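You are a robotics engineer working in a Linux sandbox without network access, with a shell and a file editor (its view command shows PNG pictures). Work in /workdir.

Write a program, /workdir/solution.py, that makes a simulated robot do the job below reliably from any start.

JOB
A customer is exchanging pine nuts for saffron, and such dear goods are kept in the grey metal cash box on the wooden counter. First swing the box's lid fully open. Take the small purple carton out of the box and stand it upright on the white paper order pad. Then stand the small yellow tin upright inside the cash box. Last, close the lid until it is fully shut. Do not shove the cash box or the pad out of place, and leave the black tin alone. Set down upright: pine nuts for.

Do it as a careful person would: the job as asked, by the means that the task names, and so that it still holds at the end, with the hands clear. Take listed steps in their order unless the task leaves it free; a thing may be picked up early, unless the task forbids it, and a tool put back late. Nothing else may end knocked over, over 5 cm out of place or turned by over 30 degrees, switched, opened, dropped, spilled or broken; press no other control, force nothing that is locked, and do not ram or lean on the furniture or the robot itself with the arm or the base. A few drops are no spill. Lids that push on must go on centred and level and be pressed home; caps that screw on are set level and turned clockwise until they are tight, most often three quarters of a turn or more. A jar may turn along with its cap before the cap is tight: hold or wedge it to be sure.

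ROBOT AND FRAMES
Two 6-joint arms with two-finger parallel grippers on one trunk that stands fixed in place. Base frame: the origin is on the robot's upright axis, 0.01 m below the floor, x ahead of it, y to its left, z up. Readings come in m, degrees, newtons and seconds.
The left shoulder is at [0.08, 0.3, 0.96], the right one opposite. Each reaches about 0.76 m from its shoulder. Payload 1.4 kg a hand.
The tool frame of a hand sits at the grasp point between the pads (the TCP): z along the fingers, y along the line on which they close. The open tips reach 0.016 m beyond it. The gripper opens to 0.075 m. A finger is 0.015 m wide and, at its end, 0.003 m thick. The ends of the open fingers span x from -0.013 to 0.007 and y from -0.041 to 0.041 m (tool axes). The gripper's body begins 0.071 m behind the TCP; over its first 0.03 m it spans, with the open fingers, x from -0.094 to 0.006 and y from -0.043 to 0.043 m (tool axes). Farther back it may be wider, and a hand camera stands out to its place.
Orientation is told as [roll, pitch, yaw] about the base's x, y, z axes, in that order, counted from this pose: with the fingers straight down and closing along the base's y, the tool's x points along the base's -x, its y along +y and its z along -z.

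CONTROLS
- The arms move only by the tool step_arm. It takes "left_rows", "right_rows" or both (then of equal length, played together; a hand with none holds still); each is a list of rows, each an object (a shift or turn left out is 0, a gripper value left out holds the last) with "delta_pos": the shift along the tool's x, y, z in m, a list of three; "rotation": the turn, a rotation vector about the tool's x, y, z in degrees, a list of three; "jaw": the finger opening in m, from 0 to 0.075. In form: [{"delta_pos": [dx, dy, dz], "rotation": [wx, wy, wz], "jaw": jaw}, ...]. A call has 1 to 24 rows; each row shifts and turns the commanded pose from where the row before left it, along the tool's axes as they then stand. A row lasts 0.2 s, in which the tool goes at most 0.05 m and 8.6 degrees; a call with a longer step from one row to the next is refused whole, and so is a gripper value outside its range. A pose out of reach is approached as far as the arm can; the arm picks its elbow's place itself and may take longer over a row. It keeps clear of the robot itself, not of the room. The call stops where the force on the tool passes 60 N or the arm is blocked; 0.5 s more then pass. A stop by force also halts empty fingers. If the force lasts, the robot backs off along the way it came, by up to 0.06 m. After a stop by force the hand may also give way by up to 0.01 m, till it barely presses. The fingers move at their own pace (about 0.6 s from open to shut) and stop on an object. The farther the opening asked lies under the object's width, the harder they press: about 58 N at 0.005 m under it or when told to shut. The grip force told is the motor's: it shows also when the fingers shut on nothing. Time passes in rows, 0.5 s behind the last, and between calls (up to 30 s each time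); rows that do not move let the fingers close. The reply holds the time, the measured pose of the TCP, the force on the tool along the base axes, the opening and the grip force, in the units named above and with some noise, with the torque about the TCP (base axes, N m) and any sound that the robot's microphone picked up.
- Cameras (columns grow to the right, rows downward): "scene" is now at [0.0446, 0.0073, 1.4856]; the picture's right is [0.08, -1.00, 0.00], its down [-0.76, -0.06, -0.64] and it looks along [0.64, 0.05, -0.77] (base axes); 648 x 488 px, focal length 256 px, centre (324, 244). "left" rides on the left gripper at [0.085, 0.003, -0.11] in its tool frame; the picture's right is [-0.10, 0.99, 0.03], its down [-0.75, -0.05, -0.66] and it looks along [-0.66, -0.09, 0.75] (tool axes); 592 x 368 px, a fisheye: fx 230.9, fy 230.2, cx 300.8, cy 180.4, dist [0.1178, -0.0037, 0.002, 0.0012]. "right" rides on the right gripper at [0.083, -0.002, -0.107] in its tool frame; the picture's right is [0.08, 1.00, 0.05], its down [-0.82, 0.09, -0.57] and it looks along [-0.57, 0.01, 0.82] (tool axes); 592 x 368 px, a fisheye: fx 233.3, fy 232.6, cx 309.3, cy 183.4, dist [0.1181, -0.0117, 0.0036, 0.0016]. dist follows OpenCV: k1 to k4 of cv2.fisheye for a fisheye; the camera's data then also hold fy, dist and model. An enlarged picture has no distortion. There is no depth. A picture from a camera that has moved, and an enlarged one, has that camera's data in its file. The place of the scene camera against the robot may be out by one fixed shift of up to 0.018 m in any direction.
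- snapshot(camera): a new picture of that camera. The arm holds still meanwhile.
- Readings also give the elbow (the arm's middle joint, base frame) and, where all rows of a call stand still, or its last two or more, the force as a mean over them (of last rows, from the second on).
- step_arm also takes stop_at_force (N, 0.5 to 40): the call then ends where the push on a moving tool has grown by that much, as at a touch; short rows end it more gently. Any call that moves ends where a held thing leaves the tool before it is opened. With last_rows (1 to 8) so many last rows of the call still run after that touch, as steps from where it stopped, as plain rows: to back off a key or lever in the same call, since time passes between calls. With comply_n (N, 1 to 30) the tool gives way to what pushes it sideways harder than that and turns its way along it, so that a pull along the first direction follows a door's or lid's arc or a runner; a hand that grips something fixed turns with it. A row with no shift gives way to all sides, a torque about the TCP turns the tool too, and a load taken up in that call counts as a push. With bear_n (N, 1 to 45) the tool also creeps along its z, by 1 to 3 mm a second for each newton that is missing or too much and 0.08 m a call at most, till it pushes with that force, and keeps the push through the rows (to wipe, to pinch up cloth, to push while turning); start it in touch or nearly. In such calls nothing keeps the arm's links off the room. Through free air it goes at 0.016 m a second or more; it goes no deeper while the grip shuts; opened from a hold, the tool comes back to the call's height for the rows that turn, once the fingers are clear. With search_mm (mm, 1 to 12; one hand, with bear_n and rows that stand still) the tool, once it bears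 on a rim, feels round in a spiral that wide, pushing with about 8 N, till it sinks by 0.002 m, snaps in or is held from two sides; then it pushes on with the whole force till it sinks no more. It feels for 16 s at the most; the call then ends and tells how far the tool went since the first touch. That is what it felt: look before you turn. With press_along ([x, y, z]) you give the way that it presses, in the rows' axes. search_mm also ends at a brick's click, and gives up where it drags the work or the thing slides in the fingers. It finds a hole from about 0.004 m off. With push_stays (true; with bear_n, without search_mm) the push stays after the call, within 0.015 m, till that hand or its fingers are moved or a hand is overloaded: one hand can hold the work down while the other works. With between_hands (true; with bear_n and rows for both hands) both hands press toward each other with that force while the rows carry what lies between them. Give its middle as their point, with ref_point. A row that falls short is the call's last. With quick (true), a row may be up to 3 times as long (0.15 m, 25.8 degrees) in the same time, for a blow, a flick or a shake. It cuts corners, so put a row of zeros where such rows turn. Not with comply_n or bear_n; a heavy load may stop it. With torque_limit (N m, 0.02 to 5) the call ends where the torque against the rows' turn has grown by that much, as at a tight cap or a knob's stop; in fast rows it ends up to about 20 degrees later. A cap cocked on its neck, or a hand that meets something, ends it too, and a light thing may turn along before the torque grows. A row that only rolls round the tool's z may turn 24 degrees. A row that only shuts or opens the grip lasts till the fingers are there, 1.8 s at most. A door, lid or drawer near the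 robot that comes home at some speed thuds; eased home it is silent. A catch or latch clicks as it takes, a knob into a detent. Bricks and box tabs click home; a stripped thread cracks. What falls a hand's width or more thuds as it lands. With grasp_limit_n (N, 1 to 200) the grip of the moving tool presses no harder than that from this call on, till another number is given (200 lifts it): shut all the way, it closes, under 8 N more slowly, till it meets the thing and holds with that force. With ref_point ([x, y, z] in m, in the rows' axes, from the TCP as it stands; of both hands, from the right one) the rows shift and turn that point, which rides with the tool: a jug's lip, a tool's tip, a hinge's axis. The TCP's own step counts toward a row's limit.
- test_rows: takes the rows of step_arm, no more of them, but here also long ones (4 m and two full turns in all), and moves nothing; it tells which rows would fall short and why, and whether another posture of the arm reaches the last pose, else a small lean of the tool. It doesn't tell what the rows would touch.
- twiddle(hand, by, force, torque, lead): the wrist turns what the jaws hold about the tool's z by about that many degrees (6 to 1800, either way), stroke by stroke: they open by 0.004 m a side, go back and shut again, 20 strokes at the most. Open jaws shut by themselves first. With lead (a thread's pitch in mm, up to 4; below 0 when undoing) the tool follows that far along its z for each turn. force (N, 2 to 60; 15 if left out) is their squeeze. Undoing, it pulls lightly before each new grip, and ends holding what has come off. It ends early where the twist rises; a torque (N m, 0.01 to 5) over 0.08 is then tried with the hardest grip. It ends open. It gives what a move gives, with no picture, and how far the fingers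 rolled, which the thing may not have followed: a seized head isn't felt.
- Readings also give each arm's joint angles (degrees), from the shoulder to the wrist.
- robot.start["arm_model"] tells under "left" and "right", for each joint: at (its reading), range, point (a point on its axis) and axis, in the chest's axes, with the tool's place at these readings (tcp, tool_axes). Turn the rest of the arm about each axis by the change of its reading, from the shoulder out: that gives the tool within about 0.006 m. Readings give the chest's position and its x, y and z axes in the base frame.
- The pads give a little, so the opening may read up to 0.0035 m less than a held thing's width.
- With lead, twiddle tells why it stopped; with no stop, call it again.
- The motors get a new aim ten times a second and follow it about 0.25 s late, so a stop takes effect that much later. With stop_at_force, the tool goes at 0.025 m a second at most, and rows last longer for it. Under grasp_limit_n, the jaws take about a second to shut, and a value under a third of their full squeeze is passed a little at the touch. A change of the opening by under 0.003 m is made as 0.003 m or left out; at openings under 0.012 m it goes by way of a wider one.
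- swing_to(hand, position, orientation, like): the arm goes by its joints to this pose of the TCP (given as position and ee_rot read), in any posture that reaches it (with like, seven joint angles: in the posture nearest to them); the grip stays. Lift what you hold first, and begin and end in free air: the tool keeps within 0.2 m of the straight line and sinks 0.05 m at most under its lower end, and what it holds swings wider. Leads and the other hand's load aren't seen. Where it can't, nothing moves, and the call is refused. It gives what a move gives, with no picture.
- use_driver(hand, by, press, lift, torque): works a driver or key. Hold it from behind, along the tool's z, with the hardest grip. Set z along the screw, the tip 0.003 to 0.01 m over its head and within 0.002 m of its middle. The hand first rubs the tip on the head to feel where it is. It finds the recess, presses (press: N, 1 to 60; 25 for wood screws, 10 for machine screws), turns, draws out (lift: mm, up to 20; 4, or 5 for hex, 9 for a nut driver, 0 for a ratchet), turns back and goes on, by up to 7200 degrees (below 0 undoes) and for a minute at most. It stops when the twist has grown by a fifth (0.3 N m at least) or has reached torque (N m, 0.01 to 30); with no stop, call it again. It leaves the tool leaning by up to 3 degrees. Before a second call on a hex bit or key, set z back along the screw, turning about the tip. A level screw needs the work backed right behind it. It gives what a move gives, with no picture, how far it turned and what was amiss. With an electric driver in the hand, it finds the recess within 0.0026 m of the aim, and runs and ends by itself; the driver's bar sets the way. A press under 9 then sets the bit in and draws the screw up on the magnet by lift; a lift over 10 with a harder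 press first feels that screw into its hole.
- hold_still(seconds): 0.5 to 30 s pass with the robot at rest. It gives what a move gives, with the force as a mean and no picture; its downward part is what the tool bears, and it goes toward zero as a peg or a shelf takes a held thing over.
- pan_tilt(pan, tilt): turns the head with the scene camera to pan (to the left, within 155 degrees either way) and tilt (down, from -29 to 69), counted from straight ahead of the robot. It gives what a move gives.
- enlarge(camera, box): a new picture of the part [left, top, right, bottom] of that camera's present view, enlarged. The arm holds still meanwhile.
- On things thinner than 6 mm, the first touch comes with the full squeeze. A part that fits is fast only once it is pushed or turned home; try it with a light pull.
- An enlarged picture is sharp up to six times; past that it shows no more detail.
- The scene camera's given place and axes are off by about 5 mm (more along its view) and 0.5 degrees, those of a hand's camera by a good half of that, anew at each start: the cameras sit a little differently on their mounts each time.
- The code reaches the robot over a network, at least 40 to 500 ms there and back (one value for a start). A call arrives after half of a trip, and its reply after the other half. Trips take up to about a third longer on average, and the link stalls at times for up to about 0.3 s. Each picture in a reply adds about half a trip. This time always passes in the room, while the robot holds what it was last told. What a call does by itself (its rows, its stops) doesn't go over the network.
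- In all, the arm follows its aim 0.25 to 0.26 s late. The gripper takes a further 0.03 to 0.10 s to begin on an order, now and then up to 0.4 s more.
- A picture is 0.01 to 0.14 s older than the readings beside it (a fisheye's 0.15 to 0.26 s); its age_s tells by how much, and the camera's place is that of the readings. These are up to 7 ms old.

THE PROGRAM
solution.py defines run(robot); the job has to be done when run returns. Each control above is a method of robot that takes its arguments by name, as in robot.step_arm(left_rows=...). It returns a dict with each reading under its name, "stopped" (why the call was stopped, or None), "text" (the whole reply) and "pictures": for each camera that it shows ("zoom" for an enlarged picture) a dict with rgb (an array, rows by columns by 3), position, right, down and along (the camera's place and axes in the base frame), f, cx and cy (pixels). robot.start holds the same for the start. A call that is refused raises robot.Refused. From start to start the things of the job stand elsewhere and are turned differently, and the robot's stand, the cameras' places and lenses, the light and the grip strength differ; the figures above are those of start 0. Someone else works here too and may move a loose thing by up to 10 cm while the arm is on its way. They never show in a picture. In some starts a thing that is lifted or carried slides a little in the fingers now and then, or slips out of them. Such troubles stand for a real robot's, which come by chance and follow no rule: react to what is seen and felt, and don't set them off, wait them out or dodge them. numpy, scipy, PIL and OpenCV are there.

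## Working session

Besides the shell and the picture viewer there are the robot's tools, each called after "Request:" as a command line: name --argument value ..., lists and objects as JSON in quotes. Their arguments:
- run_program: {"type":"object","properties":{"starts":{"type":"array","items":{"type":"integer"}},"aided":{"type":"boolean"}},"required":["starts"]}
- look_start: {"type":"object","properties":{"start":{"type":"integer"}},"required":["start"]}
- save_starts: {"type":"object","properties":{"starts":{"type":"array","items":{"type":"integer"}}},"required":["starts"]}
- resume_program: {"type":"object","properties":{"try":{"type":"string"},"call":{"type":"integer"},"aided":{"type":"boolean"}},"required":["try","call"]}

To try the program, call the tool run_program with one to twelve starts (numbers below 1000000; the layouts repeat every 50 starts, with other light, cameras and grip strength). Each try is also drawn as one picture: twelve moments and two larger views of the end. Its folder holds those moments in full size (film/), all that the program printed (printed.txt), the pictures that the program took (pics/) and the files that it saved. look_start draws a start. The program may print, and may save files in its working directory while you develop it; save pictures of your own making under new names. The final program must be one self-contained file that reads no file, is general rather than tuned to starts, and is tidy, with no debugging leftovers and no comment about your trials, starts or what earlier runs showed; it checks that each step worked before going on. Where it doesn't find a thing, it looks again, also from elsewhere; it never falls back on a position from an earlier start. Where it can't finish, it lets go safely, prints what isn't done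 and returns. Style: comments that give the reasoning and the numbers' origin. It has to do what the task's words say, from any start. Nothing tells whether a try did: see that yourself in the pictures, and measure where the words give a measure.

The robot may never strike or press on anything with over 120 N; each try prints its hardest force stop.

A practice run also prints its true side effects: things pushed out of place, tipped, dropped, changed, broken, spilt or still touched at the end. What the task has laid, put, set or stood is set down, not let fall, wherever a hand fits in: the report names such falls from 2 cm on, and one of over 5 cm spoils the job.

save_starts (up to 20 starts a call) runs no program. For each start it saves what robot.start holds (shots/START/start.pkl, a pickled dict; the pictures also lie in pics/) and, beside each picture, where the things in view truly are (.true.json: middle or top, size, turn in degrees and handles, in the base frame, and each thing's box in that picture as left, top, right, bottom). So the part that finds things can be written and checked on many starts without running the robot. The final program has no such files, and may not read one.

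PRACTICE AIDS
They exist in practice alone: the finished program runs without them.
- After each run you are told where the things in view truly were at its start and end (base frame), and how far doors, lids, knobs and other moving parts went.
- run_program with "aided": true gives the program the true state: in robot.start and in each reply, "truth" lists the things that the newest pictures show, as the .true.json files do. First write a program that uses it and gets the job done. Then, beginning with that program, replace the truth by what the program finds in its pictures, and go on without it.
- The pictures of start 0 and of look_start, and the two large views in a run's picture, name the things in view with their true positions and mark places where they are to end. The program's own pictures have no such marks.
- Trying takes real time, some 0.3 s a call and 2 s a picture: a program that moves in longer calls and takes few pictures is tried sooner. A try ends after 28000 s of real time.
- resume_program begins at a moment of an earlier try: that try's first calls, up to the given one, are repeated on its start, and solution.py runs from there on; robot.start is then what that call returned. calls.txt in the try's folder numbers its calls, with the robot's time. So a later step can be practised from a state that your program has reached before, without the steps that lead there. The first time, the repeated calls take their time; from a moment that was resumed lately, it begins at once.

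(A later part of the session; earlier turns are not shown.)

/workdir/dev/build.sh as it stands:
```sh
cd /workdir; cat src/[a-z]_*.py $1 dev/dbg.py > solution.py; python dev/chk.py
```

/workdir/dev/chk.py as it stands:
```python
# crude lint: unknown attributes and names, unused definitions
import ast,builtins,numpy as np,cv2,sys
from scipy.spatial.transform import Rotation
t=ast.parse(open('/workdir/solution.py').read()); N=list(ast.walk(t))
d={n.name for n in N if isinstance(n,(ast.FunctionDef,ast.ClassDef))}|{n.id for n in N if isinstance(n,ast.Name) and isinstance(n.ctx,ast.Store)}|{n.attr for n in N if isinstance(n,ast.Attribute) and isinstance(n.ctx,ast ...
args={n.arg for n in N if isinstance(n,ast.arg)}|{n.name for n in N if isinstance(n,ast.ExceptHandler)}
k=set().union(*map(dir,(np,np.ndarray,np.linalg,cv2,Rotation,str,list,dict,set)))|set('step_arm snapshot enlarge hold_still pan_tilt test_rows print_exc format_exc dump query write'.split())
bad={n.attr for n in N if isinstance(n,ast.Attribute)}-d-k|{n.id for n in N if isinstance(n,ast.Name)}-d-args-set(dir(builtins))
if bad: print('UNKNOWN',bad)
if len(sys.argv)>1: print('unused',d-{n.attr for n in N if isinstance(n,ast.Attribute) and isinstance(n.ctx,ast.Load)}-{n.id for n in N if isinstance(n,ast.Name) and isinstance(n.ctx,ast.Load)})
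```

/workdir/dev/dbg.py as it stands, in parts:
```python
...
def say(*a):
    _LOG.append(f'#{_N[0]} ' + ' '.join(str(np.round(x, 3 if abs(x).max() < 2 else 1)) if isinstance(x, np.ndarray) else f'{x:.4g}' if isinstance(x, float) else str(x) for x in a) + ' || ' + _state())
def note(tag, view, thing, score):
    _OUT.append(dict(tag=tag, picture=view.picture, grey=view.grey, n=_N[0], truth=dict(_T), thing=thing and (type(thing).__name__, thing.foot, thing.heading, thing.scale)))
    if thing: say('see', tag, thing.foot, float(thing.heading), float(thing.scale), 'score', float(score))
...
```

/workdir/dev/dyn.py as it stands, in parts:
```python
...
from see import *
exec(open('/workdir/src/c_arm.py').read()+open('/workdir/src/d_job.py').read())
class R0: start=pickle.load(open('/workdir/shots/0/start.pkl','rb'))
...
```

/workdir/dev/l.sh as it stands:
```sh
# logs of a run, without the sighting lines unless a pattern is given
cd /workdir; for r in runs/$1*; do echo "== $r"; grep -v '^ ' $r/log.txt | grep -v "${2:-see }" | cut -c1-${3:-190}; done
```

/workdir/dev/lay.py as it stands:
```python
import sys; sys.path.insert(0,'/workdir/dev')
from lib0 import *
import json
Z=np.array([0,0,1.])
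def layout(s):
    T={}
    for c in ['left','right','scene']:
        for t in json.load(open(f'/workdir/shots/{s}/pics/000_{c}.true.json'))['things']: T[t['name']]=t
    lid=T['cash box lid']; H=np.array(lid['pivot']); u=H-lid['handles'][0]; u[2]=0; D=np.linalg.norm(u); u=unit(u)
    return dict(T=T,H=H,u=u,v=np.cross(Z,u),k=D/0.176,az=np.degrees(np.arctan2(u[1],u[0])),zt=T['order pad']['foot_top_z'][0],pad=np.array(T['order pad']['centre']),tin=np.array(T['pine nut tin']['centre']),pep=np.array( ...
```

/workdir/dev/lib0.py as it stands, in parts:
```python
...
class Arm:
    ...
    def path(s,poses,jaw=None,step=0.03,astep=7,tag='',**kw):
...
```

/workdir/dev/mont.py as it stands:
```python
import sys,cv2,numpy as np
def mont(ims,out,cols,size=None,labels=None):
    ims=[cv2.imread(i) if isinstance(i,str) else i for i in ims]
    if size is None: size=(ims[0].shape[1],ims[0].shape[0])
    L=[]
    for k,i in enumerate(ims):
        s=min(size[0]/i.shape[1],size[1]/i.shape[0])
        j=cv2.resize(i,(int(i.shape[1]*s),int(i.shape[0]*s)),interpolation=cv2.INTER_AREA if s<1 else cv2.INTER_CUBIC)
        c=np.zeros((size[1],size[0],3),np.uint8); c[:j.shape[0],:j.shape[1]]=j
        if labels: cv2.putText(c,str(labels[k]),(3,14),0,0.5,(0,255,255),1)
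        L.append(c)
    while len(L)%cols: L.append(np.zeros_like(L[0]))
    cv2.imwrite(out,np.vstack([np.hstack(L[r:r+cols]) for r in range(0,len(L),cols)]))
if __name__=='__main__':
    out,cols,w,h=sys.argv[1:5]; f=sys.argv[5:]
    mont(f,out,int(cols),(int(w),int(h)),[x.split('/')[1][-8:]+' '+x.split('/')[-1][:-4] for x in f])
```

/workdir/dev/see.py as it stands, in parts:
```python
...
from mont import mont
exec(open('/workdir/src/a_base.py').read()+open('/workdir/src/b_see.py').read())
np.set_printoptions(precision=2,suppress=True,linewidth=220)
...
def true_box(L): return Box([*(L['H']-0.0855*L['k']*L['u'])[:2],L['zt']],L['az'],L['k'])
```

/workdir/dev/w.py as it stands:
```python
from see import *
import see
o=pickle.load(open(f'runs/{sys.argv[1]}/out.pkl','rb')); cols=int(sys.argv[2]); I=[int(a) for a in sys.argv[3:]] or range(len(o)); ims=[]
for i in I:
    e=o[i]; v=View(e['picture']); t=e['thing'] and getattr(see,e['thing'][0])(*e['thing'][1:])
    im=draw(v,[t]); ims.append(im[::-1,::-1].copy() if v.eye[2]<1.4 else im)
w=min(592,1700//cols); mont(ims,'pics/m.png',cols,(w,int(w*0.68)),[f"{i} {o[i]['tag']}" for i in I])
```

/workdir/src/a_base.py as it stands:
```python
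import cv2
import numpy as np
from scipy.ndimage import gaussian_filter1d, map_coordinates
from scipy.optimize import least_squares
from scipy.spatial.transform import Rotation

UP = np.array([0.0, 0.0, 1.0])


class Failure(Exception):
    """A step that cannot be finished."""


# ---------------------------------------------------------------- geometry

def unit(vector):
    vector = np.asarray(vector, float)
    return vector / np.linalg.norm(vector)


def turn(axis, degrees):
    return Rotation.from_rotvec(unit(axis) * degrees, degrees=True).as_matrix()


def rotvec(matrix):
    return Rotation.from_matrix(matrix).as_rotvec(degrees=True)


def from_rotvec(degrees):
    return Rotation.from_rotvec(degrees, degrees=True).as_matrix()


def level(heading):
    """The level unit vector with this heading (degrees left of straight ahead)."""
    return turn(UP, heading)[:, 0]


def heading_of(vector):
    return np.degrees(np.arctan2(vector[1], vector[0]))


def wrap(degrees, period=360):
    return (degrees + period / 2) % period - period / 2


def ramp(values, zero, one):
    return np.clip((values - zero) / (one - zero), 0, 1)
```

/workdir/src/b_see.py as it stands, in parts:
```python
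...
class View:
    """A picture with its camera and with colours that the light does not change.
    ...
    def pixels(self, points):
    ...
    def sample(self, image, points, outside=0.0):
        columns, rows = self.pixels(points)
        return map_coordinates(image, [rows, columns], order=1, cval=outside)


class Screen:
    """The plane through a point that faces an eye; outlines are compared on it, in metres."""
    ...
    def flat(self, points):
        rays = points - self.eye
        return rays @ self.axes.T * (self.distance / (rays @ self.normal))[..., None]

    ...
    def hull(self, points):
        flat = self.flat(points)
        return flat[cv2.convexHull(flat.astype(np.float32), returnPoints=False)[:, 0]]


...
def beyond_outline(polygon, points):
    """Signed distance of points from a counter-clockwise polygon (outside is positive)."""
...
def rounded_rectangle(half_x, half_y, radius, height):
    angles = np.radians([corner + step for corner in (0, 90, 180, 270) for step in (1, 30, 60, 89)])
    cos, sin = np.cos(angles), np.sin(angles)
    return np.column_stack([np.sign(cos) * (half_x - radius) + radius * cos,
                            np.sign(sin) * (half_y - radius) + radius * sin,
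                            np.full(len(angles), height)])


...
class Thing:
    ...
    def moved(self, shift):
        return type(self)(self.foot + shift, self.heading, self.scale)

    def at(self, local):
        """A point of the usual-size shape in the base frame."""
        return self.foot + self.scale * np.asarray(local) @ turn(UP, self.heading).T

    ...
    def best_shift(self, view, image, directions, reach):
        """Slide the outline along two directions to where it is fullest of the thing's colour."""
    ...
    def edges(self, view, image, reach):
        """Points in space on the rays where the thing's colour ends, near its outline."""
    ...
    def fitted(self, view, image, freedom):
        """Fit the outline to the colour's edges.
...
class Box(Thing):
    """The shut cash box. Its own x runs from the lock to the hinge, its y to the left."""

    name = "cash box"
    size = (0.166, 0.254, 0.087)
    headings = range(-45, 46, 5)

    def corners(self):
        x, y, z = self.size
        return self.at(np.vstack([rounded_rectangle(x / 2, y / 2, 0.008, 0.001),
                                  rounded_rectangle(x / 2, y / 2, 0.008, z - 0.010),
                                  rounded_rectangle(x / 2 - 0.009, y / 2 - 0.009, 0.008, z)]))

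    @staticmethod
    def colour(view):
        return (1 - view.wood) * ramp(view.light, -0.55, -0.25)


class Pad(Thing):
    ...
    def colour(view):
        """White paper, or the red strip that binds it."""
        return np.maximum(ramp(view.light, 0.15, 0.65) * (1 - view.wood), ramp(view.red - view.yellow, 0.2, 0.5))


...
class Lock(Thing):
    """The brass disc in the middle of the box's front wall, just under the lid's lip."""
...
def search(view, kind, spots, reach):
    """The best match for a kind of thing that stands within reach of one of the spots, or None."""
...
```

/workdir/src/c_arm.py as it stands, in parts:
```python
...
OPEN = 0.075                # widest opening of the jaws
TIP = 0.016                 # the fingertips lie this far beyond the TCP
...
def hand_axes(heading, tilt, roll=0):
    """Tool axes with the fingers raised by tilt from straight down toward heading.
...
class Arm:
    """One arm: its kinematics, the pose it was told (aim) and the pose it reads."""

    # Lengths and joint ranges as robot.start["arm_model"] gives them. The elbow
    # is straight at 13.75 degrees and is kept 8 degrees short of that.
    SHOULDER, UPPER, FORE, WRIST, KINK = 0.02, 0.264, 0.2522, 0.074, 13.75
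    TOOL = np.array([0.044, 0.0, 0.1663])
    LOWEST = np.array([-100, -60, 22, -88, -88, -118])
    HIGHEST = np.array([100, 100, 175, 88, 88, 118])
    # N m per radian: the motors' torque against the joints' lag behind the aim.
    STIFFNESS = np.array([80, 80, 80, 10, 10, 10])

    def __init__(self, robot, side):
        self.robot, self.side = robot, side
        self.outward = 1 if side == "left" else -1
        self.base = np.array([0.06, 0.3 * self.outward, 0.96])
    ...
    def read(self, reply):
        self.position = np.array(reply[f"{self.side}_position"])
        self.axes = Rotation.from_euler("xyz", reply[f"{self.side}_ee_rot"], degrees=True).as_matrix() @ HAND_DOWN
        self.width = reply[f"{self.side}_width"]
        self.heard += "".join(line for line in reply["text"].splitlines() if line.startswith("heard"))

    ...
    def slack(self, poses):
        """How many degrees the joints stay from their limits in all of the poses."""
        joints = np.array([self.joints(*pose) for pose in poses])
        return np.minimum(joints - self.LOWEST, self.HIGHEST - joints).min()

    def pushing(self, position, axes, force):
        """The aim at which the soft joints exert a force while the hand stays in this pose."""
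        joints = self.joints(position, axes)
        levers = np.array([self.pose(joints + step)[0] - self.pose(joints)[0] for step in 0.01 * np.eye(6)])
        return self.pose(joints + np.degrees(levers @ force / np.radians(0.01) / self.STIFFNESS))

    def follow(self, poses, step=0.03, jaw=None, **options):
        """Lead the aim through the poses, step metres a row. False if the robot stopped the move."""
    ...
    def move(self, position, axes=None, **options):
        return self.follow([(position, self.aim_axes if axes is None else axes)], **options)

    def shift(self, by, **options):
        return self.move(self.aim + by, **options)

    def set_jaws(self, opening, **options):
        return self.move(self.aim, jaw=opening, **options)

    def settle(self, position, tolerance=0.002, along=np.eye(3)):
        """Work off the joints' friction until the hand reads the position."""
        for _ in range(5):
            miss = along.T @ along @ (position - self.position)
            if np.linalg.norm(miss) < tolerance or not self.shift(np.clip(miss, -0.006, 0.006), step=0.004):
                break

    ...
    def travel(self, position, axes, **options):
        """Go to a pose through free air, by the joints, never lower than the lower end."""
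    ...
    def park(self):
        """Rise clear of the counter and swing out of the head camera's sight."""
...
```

```bash
cd /workdir && sed -i 's/LOWEST = np.array(\[-100, -60, 22,/LOWEST = np.array([-100, -60, 19,/; s/kept 8 degrees short/kept 5 degrees short/' src/c_arm.py && cat > src/d_head.py <<'E'
# ---------------------------------------------------------------- the head camera

COUNTER = 0.90


class Head:
    """Finds things with the scene camera."""

    def __init__(self, robot):
        self.robot = robot
        self.view = None

    def look(self, pan=-8, tilt=50):
        self.robot.pan_tilt(pan=pan, tilt=tilt)
        self.view = View(self.robot.snapshot(camera="scene")["pictures"]["scene"])

    def close_up(self, point, width):
        """An enlarged picture that is so many metres wide at the point."""
        view = self.view
        rows, columns = view.light.shape
        half = np.array([1, rows / columns]) * view.picture["f"] * width / 2 / np.linalg.norm(point - view.eye)
        middle = np.clip(view.pixels(point), half, [columns, rows] - half)
        box = [int(edge) for edge in (*(middle - half), *(middle + half))]
        return View(self.robot.enlarge(camera="scene", box=box)["pictures"]["zoom"], view)

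    def find(self, kind):
        spots = [(x, y, COUNTER) for x in np.arange(0.33, 0.8, 0.12) for y in np.arange(-0.5, 0.3, 0.12)]
        thing = search(self.view, kind, spots, 0.06)
        if thing is None:
            return None
        near = self.close_up(thing.middle, max(kind.size) + 0.25)
        thing, share = thing.fitted(near, kind.colour(near), (0.02, 0.02, 1e-5, 10, 0.04))
        note(kind.name, near, thing, share)
        return thing

    def rear_edge(self, box):
        """The change of colour across the shut box's rear edge, in steps of 0.2 mm, where no arm hides it."""
        grid = box.at([[(x, y, Box.size[2]) for y in np.linspace(-0.11, -0.04, 40)]
                       for x in np.arange(0.05, 0.13, 0.0002)])
        view = self.close_up(grid.mean((0, 1)), 0.3)
        return gaussian_filter1d(view.sample(Box.colour(view), grid).mean(1), 4, order=1)


E
cat > src/e_lid.py <<'E'
# ---------------------------------------------------------------- the lid

class Lid:
    """The left hand's work on the lid, with one finger above the other and the camera to the right."""

    HINGE = (0.0855, 0, 0.055)
    LOCK = (-0.086, 0, 0.040)
    RIM = 0.168
    DEEP = 0.025
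    GRIP_AT, STOP = 62, 105

    def __init__(self, arm, head, box):
        self.arm, self.head = arm, head
        self.seen, self.box = box, box
        self.ahead = level(box.heading)
        self.left_at = self.STOP

        def ease(choice):
            self.skew, self.side, self.last_tilt = choice
            low = [self.before(height, 0.065) for height in (-0.04, 0.1)] + [self.lifting(40)]
            high = [(position + 0.02 * self.ahead, axes) for position, axes in map(self.gripping, (62, 105))]
            return (2 * min(arm.slack(low), 10) + 5 * min(arm.slack(high), 5)
                    - 0.5 * abs(self.skew + 5) - 200 * self.side - 0.5 * self.last_tilt)

        self.skew, self.side, self.last_tilt = max(product((5, -5, -15, -25), (0, 0.02, 0.05, 0.09), (80, 90, 100)),
                                                   key=ease)
        say("lid plan", self.skew, self.side, self.last_tilt)

    def directions(self, angle):
        """Along the lid away from the hinge, and the way in which it opens."""
        swing = turn(level(self.box.heading + 90), angle)
        return swing @ -self.ahead, swing @ UP

    def rim(self, angle, inward=0.0, side=0.0):
        hinge = self.box.at(np.add(self.HINGE, (0, side, 0)))
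        return hinge + (self.RIM * self.box.scale - inward) * self.directions(angle)[0]

    def hand(self, point, tilt=80, opening=OPEN):
        """The pose that has the lower fingertip at the point."""
        axes = hand_axes(self.box.heading + self.skew, tilt, -90)
        return point - TIP * axes[:, 2] - opening / 2 * axes[:, 1], axes

    def before(self, height, gap=0.0):
        return self.hand(self.rim(0) - gap * self.ahead + height * UP)

    def bearing(self, angle, pose, inward=0.0):
        outward, opening = self.directions(angle)
        return self.arm.pushing(*pose, 2.3 * np.cos(np.radians(angle + 15)) * opening - inward * outward)

    def lifting(self, angle):
        return self.bearing(angle, self.hand(self.rim(angle) + 0.008 * UP, 75 + angle / 3), 1.0)

    def gripping(self, angle, opening=0.012, deep=DEEP):
        tilt = np.interp(angle, (0, 30, self.GRIP_AT, self.STOP), (68, 85, 103, self.last_tilt))
        position, axes = self.hand(self.rim(angle, 0.003, self.side), tilt, opening)
        return position + deep * axes[:, 2], axes

    def sight_lock(self, reach):
        """Shift the box sideways and in height to where the hand's camera sees its lock."""
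        view, box = self.arm.look(), self.box
        lock = Lock(box.at(self.LOCK) - 0.01 * box.scale * UP, box.heading, box.scale)
        score, seen = lock.best_shift(view, Lock.colour(view), np.array([level(box.heading + 90), UP]), reach)
        note("lock", view, seen, score)
        say("lock shift", (seen.foot - lock.foot) * 1000, score)
        if score > Lock.least_score:
            self.box = box.moved(seen.foot - lock.foot)

    def touch_wall(self, height, gap):
        arm = self.arm
        arm.move(*self.before(height, gap))
        before = self.head.rear_edge(self.seen)
        for _ in range(round((gap + 0.05) / 0.004)):
            arm.shift(0.004 * self.ahead)
            nudge = np.correlate(self.head.rear_edge(self.seen), before, "full").argmax() - len(before) + 1
            if nudge >= 3:
                say("touched", nudge * 0.2, (arm.position - self.before(height)[0]) * 1000)
                self.box = self.box.moved((arm.position - self.before(height)[0]) @ self.ahead * self.ahead)
                return
        raise Failure("the finger does not meet the cash box")

    def get_under_lip(self, gap):
        arm = self.arm
        for _ in range(3):
            self.touch_wall(-0.02, gap)
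            touch, lead = arm.position, (arm.aim - arm.position) @ self.ahead
            arm.move(*self.before(-0.028, 0.022), step=0.01)
            self.sight_lock(0.024)
            say("touch height", (touch - self.before(0)[0])[2])
            if -0.031 < (touch - self.before(0)[0])[2] < -0.006:
                break
            gap = 0.012
        start = self.before(-0.03)[0]
        arm.move(start - 0.015 * self.ahead, step=0.01)
        arm.settle(start, 0.003, UP[None])
        arm.shift((0.014 + lead) * self.ahead, step=0.005)

    def flick(self, stroke, pitch):
        arm = self.arm
        z0 = (arm.position - self.before(0)[0])[2]
        top = arm.aim + stroke * unit(UP + 0.04 * self.ahead), turn(level(self.box.heading + 90), pitch) @ arm.aim_axes
        arm.follow([top, self.lifting(15)], step=0.15, quick=True)
        say("FLICK", stroke, z0, (arm.position - self.before(0)[0])[2], (arm.position - arm.aim) * 1000)
        return (arm.position - self.before(0)[0])[2] > 0.02

    def open(self):
        arm = self.arm
        arm.travel(*self.before(0.07, 0.05), jaw=OPEN)
        arm.move(*self.before(-0.005, 0.05))
        self.sight_lock(0.05)
        gap = 0.04
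        for stroke, pitch in ((0.13, 0), (0.149, 0), (0.12, 15)):
            self.get_under_lip(gap)
            if self.flick(stroke, pitch):
                break
            arm.move(*self.before(-0.02), step=0.01)
            gap = 0.012
        note("flick", arm.look(), None, 0)
        for angles in ((22, 26, 30), (35, 40)):
            arm.follow([self.lifting(angle) for angle in angles], step=0.01)
            say("arc", angles[-1], (arm.position - arm.aim) * 1000)
        self.box = self.box.moved(0.005 * self.ahead + 0.005 * UP)
        for angle, inward, side in ((48, 0.008, 0), (55, 0.02, 0), (62, 0.028, 0), (66, 0.02, self.side)):
            arm.move(*self.hand(self.rim(angle, inward, side), 75 + angle / 3), step=0.01)
            say("in", angle, (arm.position - arm.aim) * 1000)
        arm.move(*self.gripping(self.GRIP_AT, 0.03), jaw=0.045, step=0.012)
        note("pre", arm.look(), None, 0)
        arm.move(*self.gripping(self.GRIP_AT), jaw=0, step=0.004, grasp_limit_n=12)
        arm.set_jaws(0)
        say("pinched", arm.width, (arm.position - arm.aim) * 1000)
        note("pinch", arm.look(), None, 0)
        for angles in ((66, 70, 75), (80, 85, 90), (95,), (100,), (103,)):
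            if arm.slack([self.gripping(angles[-1])]) < 0:
                break
            arm.follow([self.gripping(angle) for angle in angles], step=0.008)
            self.left_at = angles[-1]
            say("carry", angles[-1], (arm.position - arm.aim) * 1000, arm.width)
        note("top", arm.look(), None, 0)
        arm.set_jaws(0.05)
        say("released", (arm.position - arm.aim) * 1000)
        arm.shift(-0.07 * arm.aim_axes[:, 2], step=0.015)
        arm.park()

    def close(self):
        arm = self.arm
        position, axes = self.gripping(self.left_at)
        arm.travel(position - 0.07 * axes[:, 2], axes, jaw=0.055)
        arm.move(position, step=0.01)
        say("there", (arm.position - arm.aim) * 1000)
        arm.set_jaws(0, grasp_limit_n=12)
        say("pinched", arm.width)
        note("pinch", arm.look(), None, 0)
        for angles in ((95, 90), (85, 80, 75), (70, 65, 60)):
            arm.follow([self.gripping(angle) for angle in angles], step=0.008)
            say("pull", angles[-1], (arm.position - arm.aim) * 1000, arm.width)
        for opening in (0.035, 0.06):
            arm.move(*self.gripping(58, opening), jaw=opening, step=0.008)
        say("opened")
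        note("carry", arm.look(), None, 0)
        arm.heard = ""
        for angles in ((55, 50, 45), (40, 35, 30), (25, 20, 15), (10, 5, 3)):
            arm.follow([self.bearing(angle, self.gripping(angle, 0.06)) for angle in angles], step=0.01)
            say("lower", angles[-1], (arm.position - arm.aim) * 1000, arm.heard)
        note("low", arm.look(), None, 0)
        arm.move(*self.gripping(2, 0.06, -0.035), step=0.004)
        say("out", arm.heard)
        arm.park()


E
rm src/d_job.py; cat > src/g_job.py <<'E'
# ---------------------------------------------------------------- the job

class Job:
    def __init__(self, robot):
        self.left, self.right, self.head = Arm(robot, "left"), Arm(robot, "right"), Head(robot)

    def do(self):
        self.right.park()
        self.left.park()
        self.head.look()
        box = self.head.find(Box)
        lid = Lid(self.left, self.head, box)
        lid.open()
        lid.close()


def run(robot):
    Job(robot).do()
E
sed -i '1i from itertools import product\n' src/a_base.py
sed -i "s#open('/workdir/src/d_job.py').read()#open('/workdir/src/e_lid.py').read()#" dev/dyn.py
python -c "
import sys; sys.path.insert(0,'dev')
from dyn import *
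print(hand_axes(0,80,-90))"; sh dev/build.sh
```

```text
[[-0.   -0.17  0.98]
 [-1.    0.    0.  ]
 [-0.   -0.98 -0.17]]
```

Request:
run_program --starts '[2,4]' --aided true

```text
start 2: the program ran to its end; ended at 112 s after 92 calls; force stops 0; side effects: none; picture: runs/028_start2/film.png
truly, at the start (base frame, m): cash box lid middle [0.603, 0.167, 0.987], turned to -0.0 degrees (shut 0.0, open 105.0); saffron carton middle [0.584, 0.171, 0.941], turned 78.0 degrees; order pad middle [0.576, -0.146, 0.91], turned 11.0 degrees; pine nut tin middle [0.411, -0.099, 0.936], turned 180.0 degrees; pepper tin middle [0.43, -0.199, 0.936], turned 132.0 degrees; cash box middle [0.605, 0.167, 0.934], turned -102.0 degrees; cash register drawer middle [0.647, -0.448, 0.941], slid to 0.0 (shut 0.0, open 0.24); cash register void key middle [0.648, -0.298, 1.075], slid to -0.0 (shut 0.0, open 0.004); cash register drawer release key middle [0.645, -0.35, 1.075], slid to -0.0 (shut 0.0, open 0.004); cash register total key middle [0.638, -0.454, 1.075], slid to -0.0 (shut 0.0, open 0.004); cash register bag key middle [0.698, -0.301, 1.075], slid to -0.0 (shut 0.0, open 0.004); cash register juice key middle [0.695, -0.353, 1.075], slid to -0.0 (shut 0.0, open 0.004); cash register chestnuts key middle [0.692, -0.405, 1.075], slid to -0.0 (shut 0.0, open 0.004)
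truly, at the end (base frame, m): cash box lid middle [0.633, 0.159, 0.987], turned to -0.0 degrees (shut 0.0, open 105.0); saffron carton middle [0.615, 0.164, 0.941], turned 76.0 degrees; order pad middle [0.576, -0.146, 0.91], turned 11.0 degrees; pine nut tin middle [0.411, -0.099, 0.936], turned 180.0 degrees; pepper tin middle [0.43, -0.199, 0.936], turned 132.0 degrees; cash register total key middle [0.638, -0.454, 1.075], slid to -0.0 (shut 0.0, open 0.004); cash register drawer release key middle [0.645, -0.35, 1.075], slid to -0.0 (shut 0.0, open 0.004); cash register void key middle [0.648, -0.298, 1.075], slid to -0.0 (shut 0.0, open 0.004); cash register drawer middle [0.647, -0.448, 0.941], slid to 0.0 (shut 0.0, open 0.24); cash register parsley key middle [0.688, -0.457, 1.075], slid to -0.0 (shut 0.0, open 0.004); cash register chestnuts key middle [0.692, -0.405, 1.075], slid to -0.0 (shut 0.0, open 0.004); cash register juice key middle [0.695, -0.353, 1.075], slid to -0.0 (shut 0.0, open 0.004); cash register bag key middle [0.698, -0.301, 1.075], slid to -0.0 (shut 0.0, open 0.004)
truly, parts that move: cash box lid turns from 0 (shut) to 105 (open) degrees: -0 at the start, -0 to 59.8 on the way, -0 at the end; cash register drawer slides from 0 (shut) to 240 (open) mm: 0 at the start, 0 to 0 on the way, 0 at the end; cash register void key slides from 0 (shut) to 4 (open) mm: -0 at the start, -0 to -0 on the way, -0 at the end; cash register drawer release key slides from 0 (shut) to 4 (open) mm: -0 at the start, -0 to -0 on the way, -0 at the end; cash register total key slides from 0 (shut) to 4 (open) mm: -0 at the start, -0 to -0 on the way, -0 at the end; cash register bag key slides from 0 (shut) to 4 (open) mm: -0 at the start, -0 to -0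 on the way, -0 at the end; cash register juice key slides from 0 (shut) to 4 (open) mm: -0 at the start, -0 to -0 on the way, -0 at the end; cash register chestnuts key slides from 0 (shut) to 4 (open) mm: -0 at the start, -0 to -0 on the way, -0 at the end

start 4: the program ran to its end; ended at 125 s after 82 calls; force stops 0; side effects: cash box was pushed out of place; picture: runs/028_start4/film.png
truly, at the start (base frame, m): cash box lid middle [0.654, 0.168, 0.99], turned to -0.0 degrees (shut 0.0, open 105.0); saffron carton middle [0.635, 0.168, 0.944], turned 90.0 degrees; order pad middle [0.662, -0.06, 0.914], turned -57.0 degrees; pine nut tin middle [0.493, -0.117, 0.939], turned 6.0 degrees; pepper tin middle [0.489, -0.195, 0.939], turned 89.0 degrees; cash box middle [0.656, 0.168, 0.938], turned -90.0 degrees; cash register drawer middle [0.721, -0.411, 0.944], slid to 0.0 (shut 0.0, open 0.24)
truly, at the end (base frame, m): cash box lid middle [0.841, 0.144, 1.051], turned to 105.0 degrees (shut 0.0, open 105.0); saffron carton middle [0.688, 0.188, 0.944], turned 74.0 degrees; order pad middle [0.662, -0.06, 0.914], turned -57.0 degrees; pine nut tin middle [0.493, -0.117, 0.939], turned 6.0 degrees; cash box top [0.709, 0.182, 0.914], turned -106.0 degrees; pepper tin middle [0.489, -0.195, 0.939], turned 89.0 degrees; cash register total key middle [0.712, -0.417, 1.078], slid to -0.0 (shut 0.0, open 0.004)
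truly, parts that move: cash box lid turns from 0 (shut) to 105 (open) degrees: -0 at the start, -0 to 105 on the way, 105 at the end; cash register drawer slides from 0 (shut) to 240 (open) mm: 0 at the start, 0 to 0 on the way, 0 at the end; cash register drawer release key slides from 0 (shut) to 4 (open) mm: -0 at the start, -0 to -0 on the way, -0 at the end; cash register void key slides from 0 (shut) to 4 (open) mm: -0 at the start, -0 to -0 on the way, -0 at the end; cash register total key slides from 0 (shut) to 4 (open) mm: -0 at the start, -0 to -0 on the way, -0 at the end; cash register bag key slides from 0 (shut) to 4 (open) mm: -0 at the start, -0 to -0 on the way, -0 at the end
```

```bash
cd /workdir && sh dev/l.sh 028 | sed 's/ carton \[.*//'
```

```text
== runs/028_start2
#7 lid plan -5 0 80 || lid -0.0 box 0,0 y0 t0
#11 lock shift [ -3.2 -14.6  -3.3] 0.9172 || lid -0.0 box 0,0 y0 t0
#39 touched 1.2 [ 7.2 -1.4  3.2] || lid -0.0 box 1,-1 y0 t0
#42 lock shift [ 0.7  3.3 -1.7] 0.6642 || lid -0.0 box 1,-1 y0 t0
#42 touch height -0.01516 || lid -0.0 box 1,-1 y0 t0
#45 FLICK 0.13 -0.02636 0.06044 [ -4.6  -0.1 -11.1] || lid 15.4 box 1,0 y0 t0
#48 arc 30 [ -7.5   0.3 -22.3] || lid 22.4 box 5,-1 y-1 t0
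#49 arc 40 [ -6.2   0.2 -11.8] || lid 32.7 box 8,-2 y0 t0
#50 in 48 [ -5.4   0.8 -11.3] || lid 34.5 box 30,-8 y-2 t0
#51 in 55 [-7.2  0.6 11.7] || lid 45.9 box 30,-8 y-2 t0
#52 in 62 [-8.4  0.6 24. ] || lid 54.2 box 30,-8 y-2 t0
#53 in 66 [-6.8  0.1 17.1] || lid 56.8 box 30,-8 y-2 t0
#58 pinched 0.0106 [-3.4  2.  10.7] || lid 59.8 box 30,-8 y-2 t0
#61 !! None ['heard: click'] || lid -0.0 box 31,-8 y-2 t0
#61 carry 75 [-4.4  2.2  5.3] 0 || lid -0.0 box 31,-8 y-2 t0
#62 carry 90 [-4.   2.7  5.7] 0 || lid -0.0 box 31,-8 y-2 t0
#63 carry 95 [-3.6  2.1  6.2] 0 || lid -0.0 box 31,-8 y-2 t0
#64 carry 100 [-3.2  2.   6.9] 0 || lid -0.0 box 31,-8 y-2 t0
#65 carry 103 [-3.   1.9  6.5] 0 || lid -0.0 box 31,-8 y-2 t0
#68 released [-3.5  1.8  8.1] || lid -0.0 box 31,-8 y-2 t0
#73 there [-3.2  2.2  6.9] || lid -0.0 box 31,-8 y-2 t0
#74 pinched 0 || lid -0.0 box 31,-8 y-2 t0
#77 pull 90 [  2.5  -1.5 -10.6] 0 || lid -0.0 box 31,-8 y-2 t0
#78 pull 75 [ 2.  -2.1 -8.2] 0 || lid -0.0 box 31,-8 y-2 t0
#79 pull 60 [ 2.6 -1.3 -7.8] 0 || lid -0.0 box 31,-8 y-2 t0
#81 opened || lid -0.0 box 31,-8 y-2 t0
#84 lower 45 [ 2.1 -1.1 -1.5]  || lid -0.0 box 31,-8 y-2 t0
#85 lower 30 [ 1.773 -1.268 -1.076]  || lid -0.0 box 31,-8 y-2 t0
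#86 lower 15 [ 1.345 -1.319  1.432]  || lid -0.0 box 31,-8 y-2 t0
#87 lower 3 [-1.  -0.6 13.9]  || lid -0.0 box 31,-8 y-2 t0
#90 out  || lid -0.0 box 31,-8 y-2 t0
#92 end || lid -0.0 box 31,-8 y-2 t0
== runs/028_start4
#7 lid plan 5 0.05 100 || lid -0.0 box 0,0 y0 t0
#11 lock shift [0.  6.7 1.7] 0.6838 || lid -0.0 box 0,0 y0 t0
#29 touched 1 [-14.2  -1.    1.3] || lid -0.0 box 1,0 y0 t0
#32 lock shift [ -0.1 -15.    5. ] 0.5683 || lid -0.0 box 1,0 y0 t0
#32 touch height -0.02373 || lid -0.0 box 1,0 y0 t0
#35 FLICK 0.13 -0.02753 0.05527 [ -3.9  -2.5 -18.9] || lid 13.6 box 3,0 y0 t0
#38 arc 30 [ -6.6  -4.6 -26.2] || lid 21.5 box 7,-1 y1 t0
#39 arc 40 [-5.7 -3.9 -7.5] || lid 34.9 box 7,-1 y1 t0
#40 in 48 [-5.7 -2.  12.5] || lid 47.1 box 7,-1 y1 t0
#41 in 55 [ -3.8  -2.3 -20.4] || lid 33.8 box 7,-1 y1 t0
#42 in 62 [ -4.2  -3.6 -18.7] || lid 40.7 box 7,-1 y1 t0
#43 in 66 [ -1.3 -11.2 -30.9] || lid 42.5 box 7,-1 y1 t0
#48 pinched 0.0333 [ -1.4  -7.  -16.6] || lid 49.7 box 16,2 y-2 t0
#51 carry 75 [ -0.8  -1.6 -20. ] 0.0241 || lid 53.3 box 45,12 y-13 t0
#52 carry 90 [-4.3 -7.   1.2] 0.0118 || lid 69.2 box 53,14 y-16 t0
#53 carry 95 [ -6.  -10.4   4.8] 0.0129 || lid 73.7 box 53,14 y-16 t0
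#54 carry 100 [ -6.7 -14.2   9.2] 0.0144 || lid 78.6 box 53,14 y-16 t0
#55 carry 103 [ -7.2 -16.3  11.7] 0.0152 || lid 81.5 box 53,14 y-16 t0
#58 released [-5.  -3.8 11.7] || lid 104.6 box 53,14 y-16 t0
#63 there [-2.4 -1.8  6.9] || lid 105.0 box 53,14 y-16 t0
#64 pinched 0 || lid 105.0 box 53,14 y-16 t0
#67 pull 90 [  3.6  -0.9 -10.8] 0 || lid 105.0 box 53,14 y-16 t0
#68 pull 75 [ 5.3  0.4 -9.5] 0 || lid 105.0 box 53,14 y-16 t0
#69 pull 60 [ 3.5  0.9 -8.1] 0 || lid 105.0 box 53,14 y-16 t0
#71 opened || lid 105.0 box 53,14 y-16 t0
#74 lower 45 [ 2.5  0.1 -2.9]  || lid 105.0 box 53,14 y-16 t0
#75 lower 30 [ 3.5 -0.3 -2. ]  || lid 105.0 box 53,14 y-16 t0
#76 lower 15 [ 1.812  0.384 -1.329]  || lid 105.0 box 53,14 y-16 t0
#77 lower 3 [-1.2  0.9  2.1]  || lid 105.0 box 53,14 y-16 t0
#80 out  || lid 105.0 box 53,14 y-16 t0
#82 end || lid 105.0 box 53,14 y-16 t0
```

```bash
cd /workdir && python dev/w.py 028_start2 3 3 4 5 && cp pics/m.png pics/a.png && python dev/w.py 028_start4 3 4 5 6 && python -c "
import cv2,numpy as np
cv2.imwrite('pics/m.png',np.vstack([cv2.imread('pics/a.png'),cv2.imread('pics/m.png')]))"
```

```text
(no output)
```

View /workdir/pics/m.png

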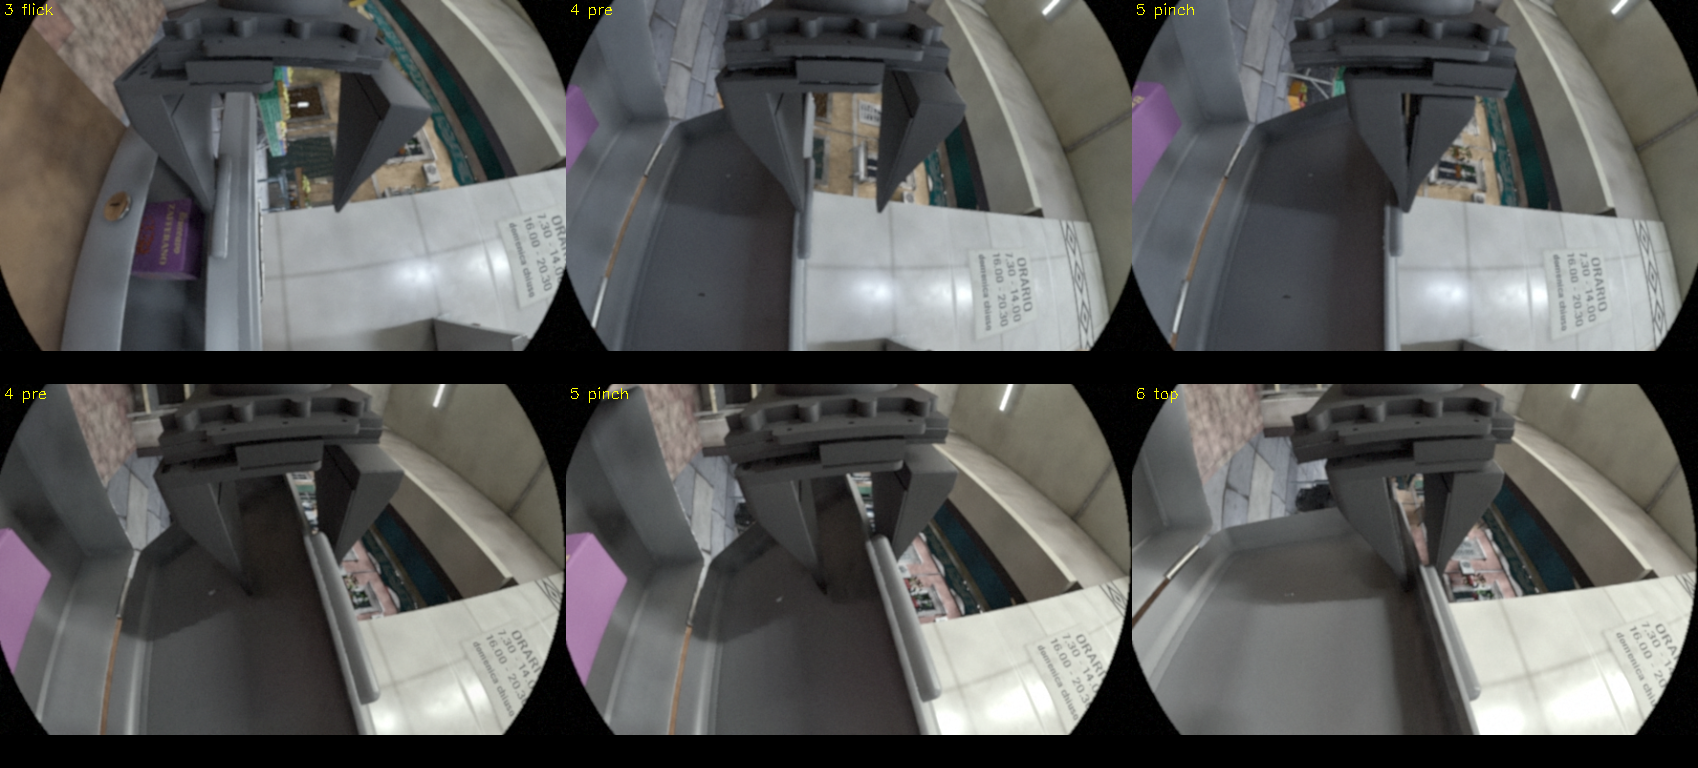

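```bash
cd /workdir && cat > dev/t14.py <<'E'
from see import *
import glob
ims=[]
for r in sorted(glob.glob('runs/02[58]_*')):
    o=pickle.load(open(r+'/out.pkl','rb')); e=[x for x in o if x['tag']=='cash box'][0]; v=View(e['picture']); b=Box(*e['thing'][1:]); L=layout(int(r.split('start')[1])); tb=true_box(L)
    pred=tb.scale*(v.eye[2]-0.9)/(v.eye[2]-L['zt'])
    print(r,'k',round(b.scale,3),'true',round(tb.scale,3),'ratio',round(b.scale/tb.scale,3),'after height',round(b.scale/pred,3))
    if len(ims)<2:
        g=b.at([[(-0.083,y,z) for y in np.arange(0.05,-0.05,-0.0002)] for z in np.arange(0.095,-0.005,-0.0002)])
        im=np.dstack([v.sample(e['picture']['rgb'][:,:,c].astype(float),g) for c in(2,1,0)]).astype(np.uint8).copy()
        for z in range(0,91,10): y=int((95-z)*5); cv2.line(im,(0,y),(40,y),(0,255,0)); cv2.putText(im,str(z),(42,y+4),0,0.4,(0,255,0))
        ims.append(im)
for r in ('028_start2',):
    e=pickle.load(open(f'runs/{r}/out.pkl','rb'))[2]; v=View(e['picture']); l=Lock(*e['thing'][1:])
    g=l.at([[(0.003,y,z-0.03) for y in np.arange(0.05,-0.05,-0.0002)] for z in np.arange(0.095,-0.005,-0.0002)])
    im=np.dstack([v.sample(e['picture']['rgb'][:,:,c].astype(float),g) for c in(2,1,0)]).astype(np.uint8).copy()
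    for z in range(0,91,10): y=int((95-z)*5); cv2.line(im,(0,y),(40,y),(0,255,0)); cv2.putText(im,str(z),(42,y+4),0,0.4,(0,255,0))
    ims.append(im)
mont(ims,'pics/m.png',3,(400,400))
E
python dev/t14.py
```

```text
runs/025_start0 k 0.986 true 0.999 ratio 0.987 after height 0.97
runs/025_start2 k 1.026 true 1.042 ratio 0.984 after height 0.974
runs/025_start3 k 0.905 true 0.943 ratio 0.96 after height 0.968
runs/025_start5 k 0.958 true 0.988 ratio 0.969 after height 0.984
runs/025_start7 k 0.899 true 0.935 ratio 0.961 after height 0.975
runs/025_start8 k 1.008 true 1.035 ratio 0.974 after height 0.965
runs/028_start2 k 1.026 true 1.042 ratio 0.985 after height 0.975
runs/028_start4 k 1.019 true 1.04 ratio 0.98 after height 0.964
```

View /workdir/pics/m.png

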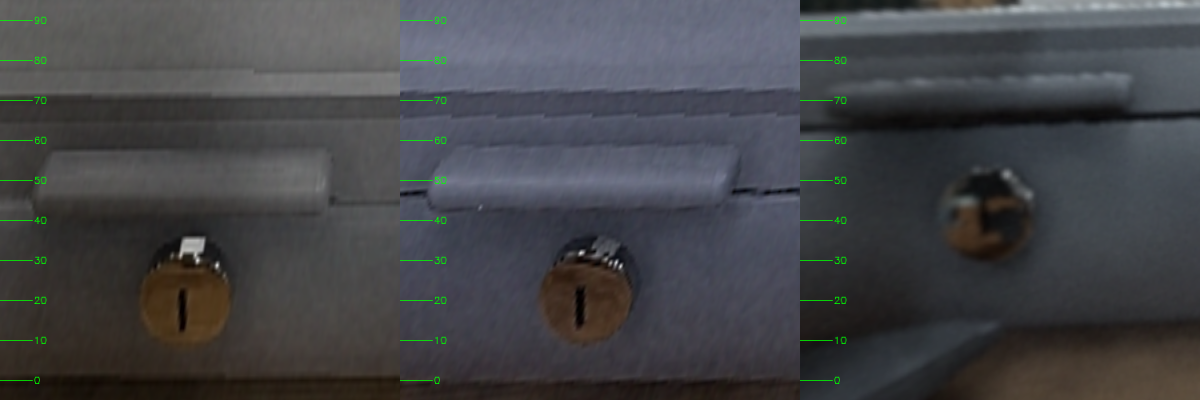

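```bash
cd /workdir && cat > dev/t15.py <<'E'
from see import *
import glob
D=[]
for r in sorted(glob.glob('runs/02[58]_*')):
    o=pickle.load(open(r+'/out.pkl','rb')); e=[x for x in o if x['tag']=='cash box'][0]; v=View(e['picture']); v=View(e['picture'],type('W',(),dict(grey=e['grey']))); b=Box(*e['thing'][1:]); L=layout(int(r.split('start')[1])); tb=true_box(L)
    s=Screen(v.eye,b.middle); D.append((s,s.flat(b.edges(v,Box.colour(v),0.008)),b,tb.scale*(v.eye[2]-0.9)/(v.eye[2]-L['zt'])))
def res(p):
    x,y,z,lo,bv=p[:5]; out=[]
    C=np.vstack([rounded_rectangle(x/2,y/2,0.008,lo),rounded_rectangle(x/2,y/2,0.008,z-bv),rounded_rectangle(x/2-bv,y/2-bv,0.008,z)])
    for i,(s,E,b,k) in enumerate(D):
        q=p[5+3*i:8+3*i]; out.append(beyond_outline(s.hull(Box(b.foot+[q[0],q[1],0],b.heading+q[2]*100,k).at(C)),E)*1000)
    return np.r_[np.concatenate(out),(z-0.087)*3000,(lo-0.006)*2000]
r=least_squares(res,np.r_[0.166,0.25,0.087,0.006,0.009,np.zeros(3*len(D))+1e-4],loss='cauchy',f_scale=0.5,x_scale=0.001); print(r.x[:5]*1000,np.median(abs(r.fun)))
T=layout(0)['T']; print(T['cash box'],T['order pad']['size'],T['saffron carton']['size'])
print([tuple(np.round(np.array(layout(s)['T']['saffron carton']['size'])*1000)) for s in range(0,50,4) if 'saffron carton' in layout(s)['T']])
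E
python dev/t15.py
```

```text
[168.7  249.71  87.    13.43  10.5 ] 0.2984919291352265
{'name': 'cash box', 'centre': [0.511, 0.063, 0.937], 'size': [0.254, 0.171, 0.054], 'yaw': -98.0, 'tilt': 0, 'foot_top_z': [0.91, 0.964], 'box': [265, 250, 360, 276]} [0.127, 0.09, 0.008] [0.066, 0.035, 0.06]
[(np.float64(66.0), np.float64(35.0), np.float64(60.0)), (np.float64(67.0), np.float64(35.0), np.float64(61.0)), (np.float64(63.0), np.float64(34.0), np.float64(58.0)), (np.float64(67.0), np.float64(36.0), np.float64(62.0)), (np.float64(65.0), np.float64(34.0), np.float64(59.0)), (np.float64(65.0), np.float64(34.0), np.float64(59.0)), (np.float64(68.0), np.float64(36.0), np.float64(62.0)), (np.float64(63.0), np.float64(33.0), np.float64(58.0)), (np.float64(64.0), np.float64(34.0), np.float64(58.0)), (np.float64(63.0), np.float64(33.0), np.float64(57.0)), (np.float64(65.0), np.float64(34.0), np.float64(59.0)), (np.float64(67.0), np.float64(35.0), np.float64(61.0))]
```

```bash
cd /workdir && python - <<'E'
s=open('src/b_see.py').read()
s=s.replace("size = (0.166, 0.254, 0.087)","size = (0.168, 0.250, 0.087)").replace("rounded_rectangle(x / 2, y / 2, 0.008, 0.001)","rounded_rectangle(x / 2, y / 2, 0.008, 0.012)").replace("x / 2 - 0.009, y / 2 - 0.009","x / 2 - 0.010, y / 2 - 0.010")
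open('src/b_see.py','w').write(s)
s=open('src/e_lid.py').read()
s=s.replace("LOCK = (-0.086, 0, 0.040)","LOCK = (-0.088, 0, 0.030)").replace("RIM = 0.168","RIM = 0.170").replace("DEEP = 0.025","DEEP = 0.02")
s=s.replace("self.hand(self.rim(angle) + 0.008 * UP, 75 + angle / 3), 1.0)","self.hand(self.rim(angle) + 0.008 * UP, min(75 + angle / 3, 100))), 0)")
s=s.replace("return self.bearing(angle, self.hand(self.rim(angle) + 0.008 * UP, min(75 + angle / 3, 100))), 0)","return self.bearing(angle, self.hand(self.rim(angle) + 0.008 * UP, min(75 + angle / 3, 100)), 0.7)")
s=s.replace("        self.left_at = self.STOP\n","")
s=s.replace("self.touch_wall(-0.02, gap)","self.touch_wall(-0.022, gap)").replace("self.before(-0.028, 0.022)","self.before(-0.034, 0.025)").replace("-0.031 < (touch","-0.033 < (touch").replace("self.before(-0.03)[0]","self.before(-0.035)[0]")
a=s.index('        note("flick"'); b=s.index('        for angles in ((95, 90)')
s=s[:a]+'''        for angles in ((22, 26, 30), (35, 40, 45), (50, 55, 60), (65, 70), (73, 76), (79, 82), (85, 88), (91, 94), (97, 100)):
            if arm.slack([self.lifting(angles[-1])]) < 0:
                break
            arm.follow([self.lifting(angle) for angle in angles], step=0.01)
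            say("arc", angles[-1], (arm.position - arm.aim) * 1000)
        arm.shift(-0.07 * arm.aim_axes[:, 2])
        arm.park()
        pushed = self.lock_from_above() - lock
        say("pushed", pushed * 1000)
        self.seen, self.box = self.seen.moved(pushed), self.box.moved(pushed)

    def lock_from_above(self):
        box = self.seen
        lock = Lock(box.at(self.LOCK) - 0.01 * box.scale * UP, box.heading, box.scale)
        view = self.head.close_up(lock.middle, 0.3)
        score, seen = lock.best_shift(view, Lock.colour(view), np.eye(3)[:2], 0.04)
        note("lock above", view, seen, score)
        say("lock above", (seen.foot - lock.foot) * 1000, score)
        return seen.foot

    def close(self):
        arm = self.arm
        position, axes = self.gripping(self.STOP)
        arm.travel(position - 0.07 * axes[:, 2], axes, jaw=0.055)
        for _ in range(3):
            position, axes = self.gripping(self.STOP)
            while arm.slack([(position, axes)]) < 0:
                position = position - 0.001 * self.ahead
            arm.move(position, step=0.01, jaw=0.055)
            say("there", (arm.position - self.gripping(self.STOP)[0]) * 1000)
            arm.set_jaws(0, grasp_limit_n=9)
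            say("pinched", arm.width, (arm.position - self.gripping(self.STOP)[0]) * 1000)
            note("pinch", arm.look(), None, 0)
            if arm.width > 0.001:
                break
            arm.set_jaws(0.055)
            self.box = self.box.moved(0.012 * self.ahead)
        self.box = self.box.moved((arm.position - position) * UP)
'''+s[b:]
s=s.replace('''        arm = self.arm
        arm.travel(*self.before(0.07, 0.05)''','''        arm, lock = self.arm, self.lock_from_above()
        arm.travel(*self.before(0.07, 0.05)''')
open('src/e_lid.py','w').write(s)
E
grep -n "def lifting" -A2 src/e_lid.py; sh dev/build.sh
```

```text
49:    def lifting(self, angle):
50-        return self.bearing(angle, self.hand(self.rim(angle) + 0.008 * UP, min(75 + angle / 3, 100)), 0.7)
51-
```

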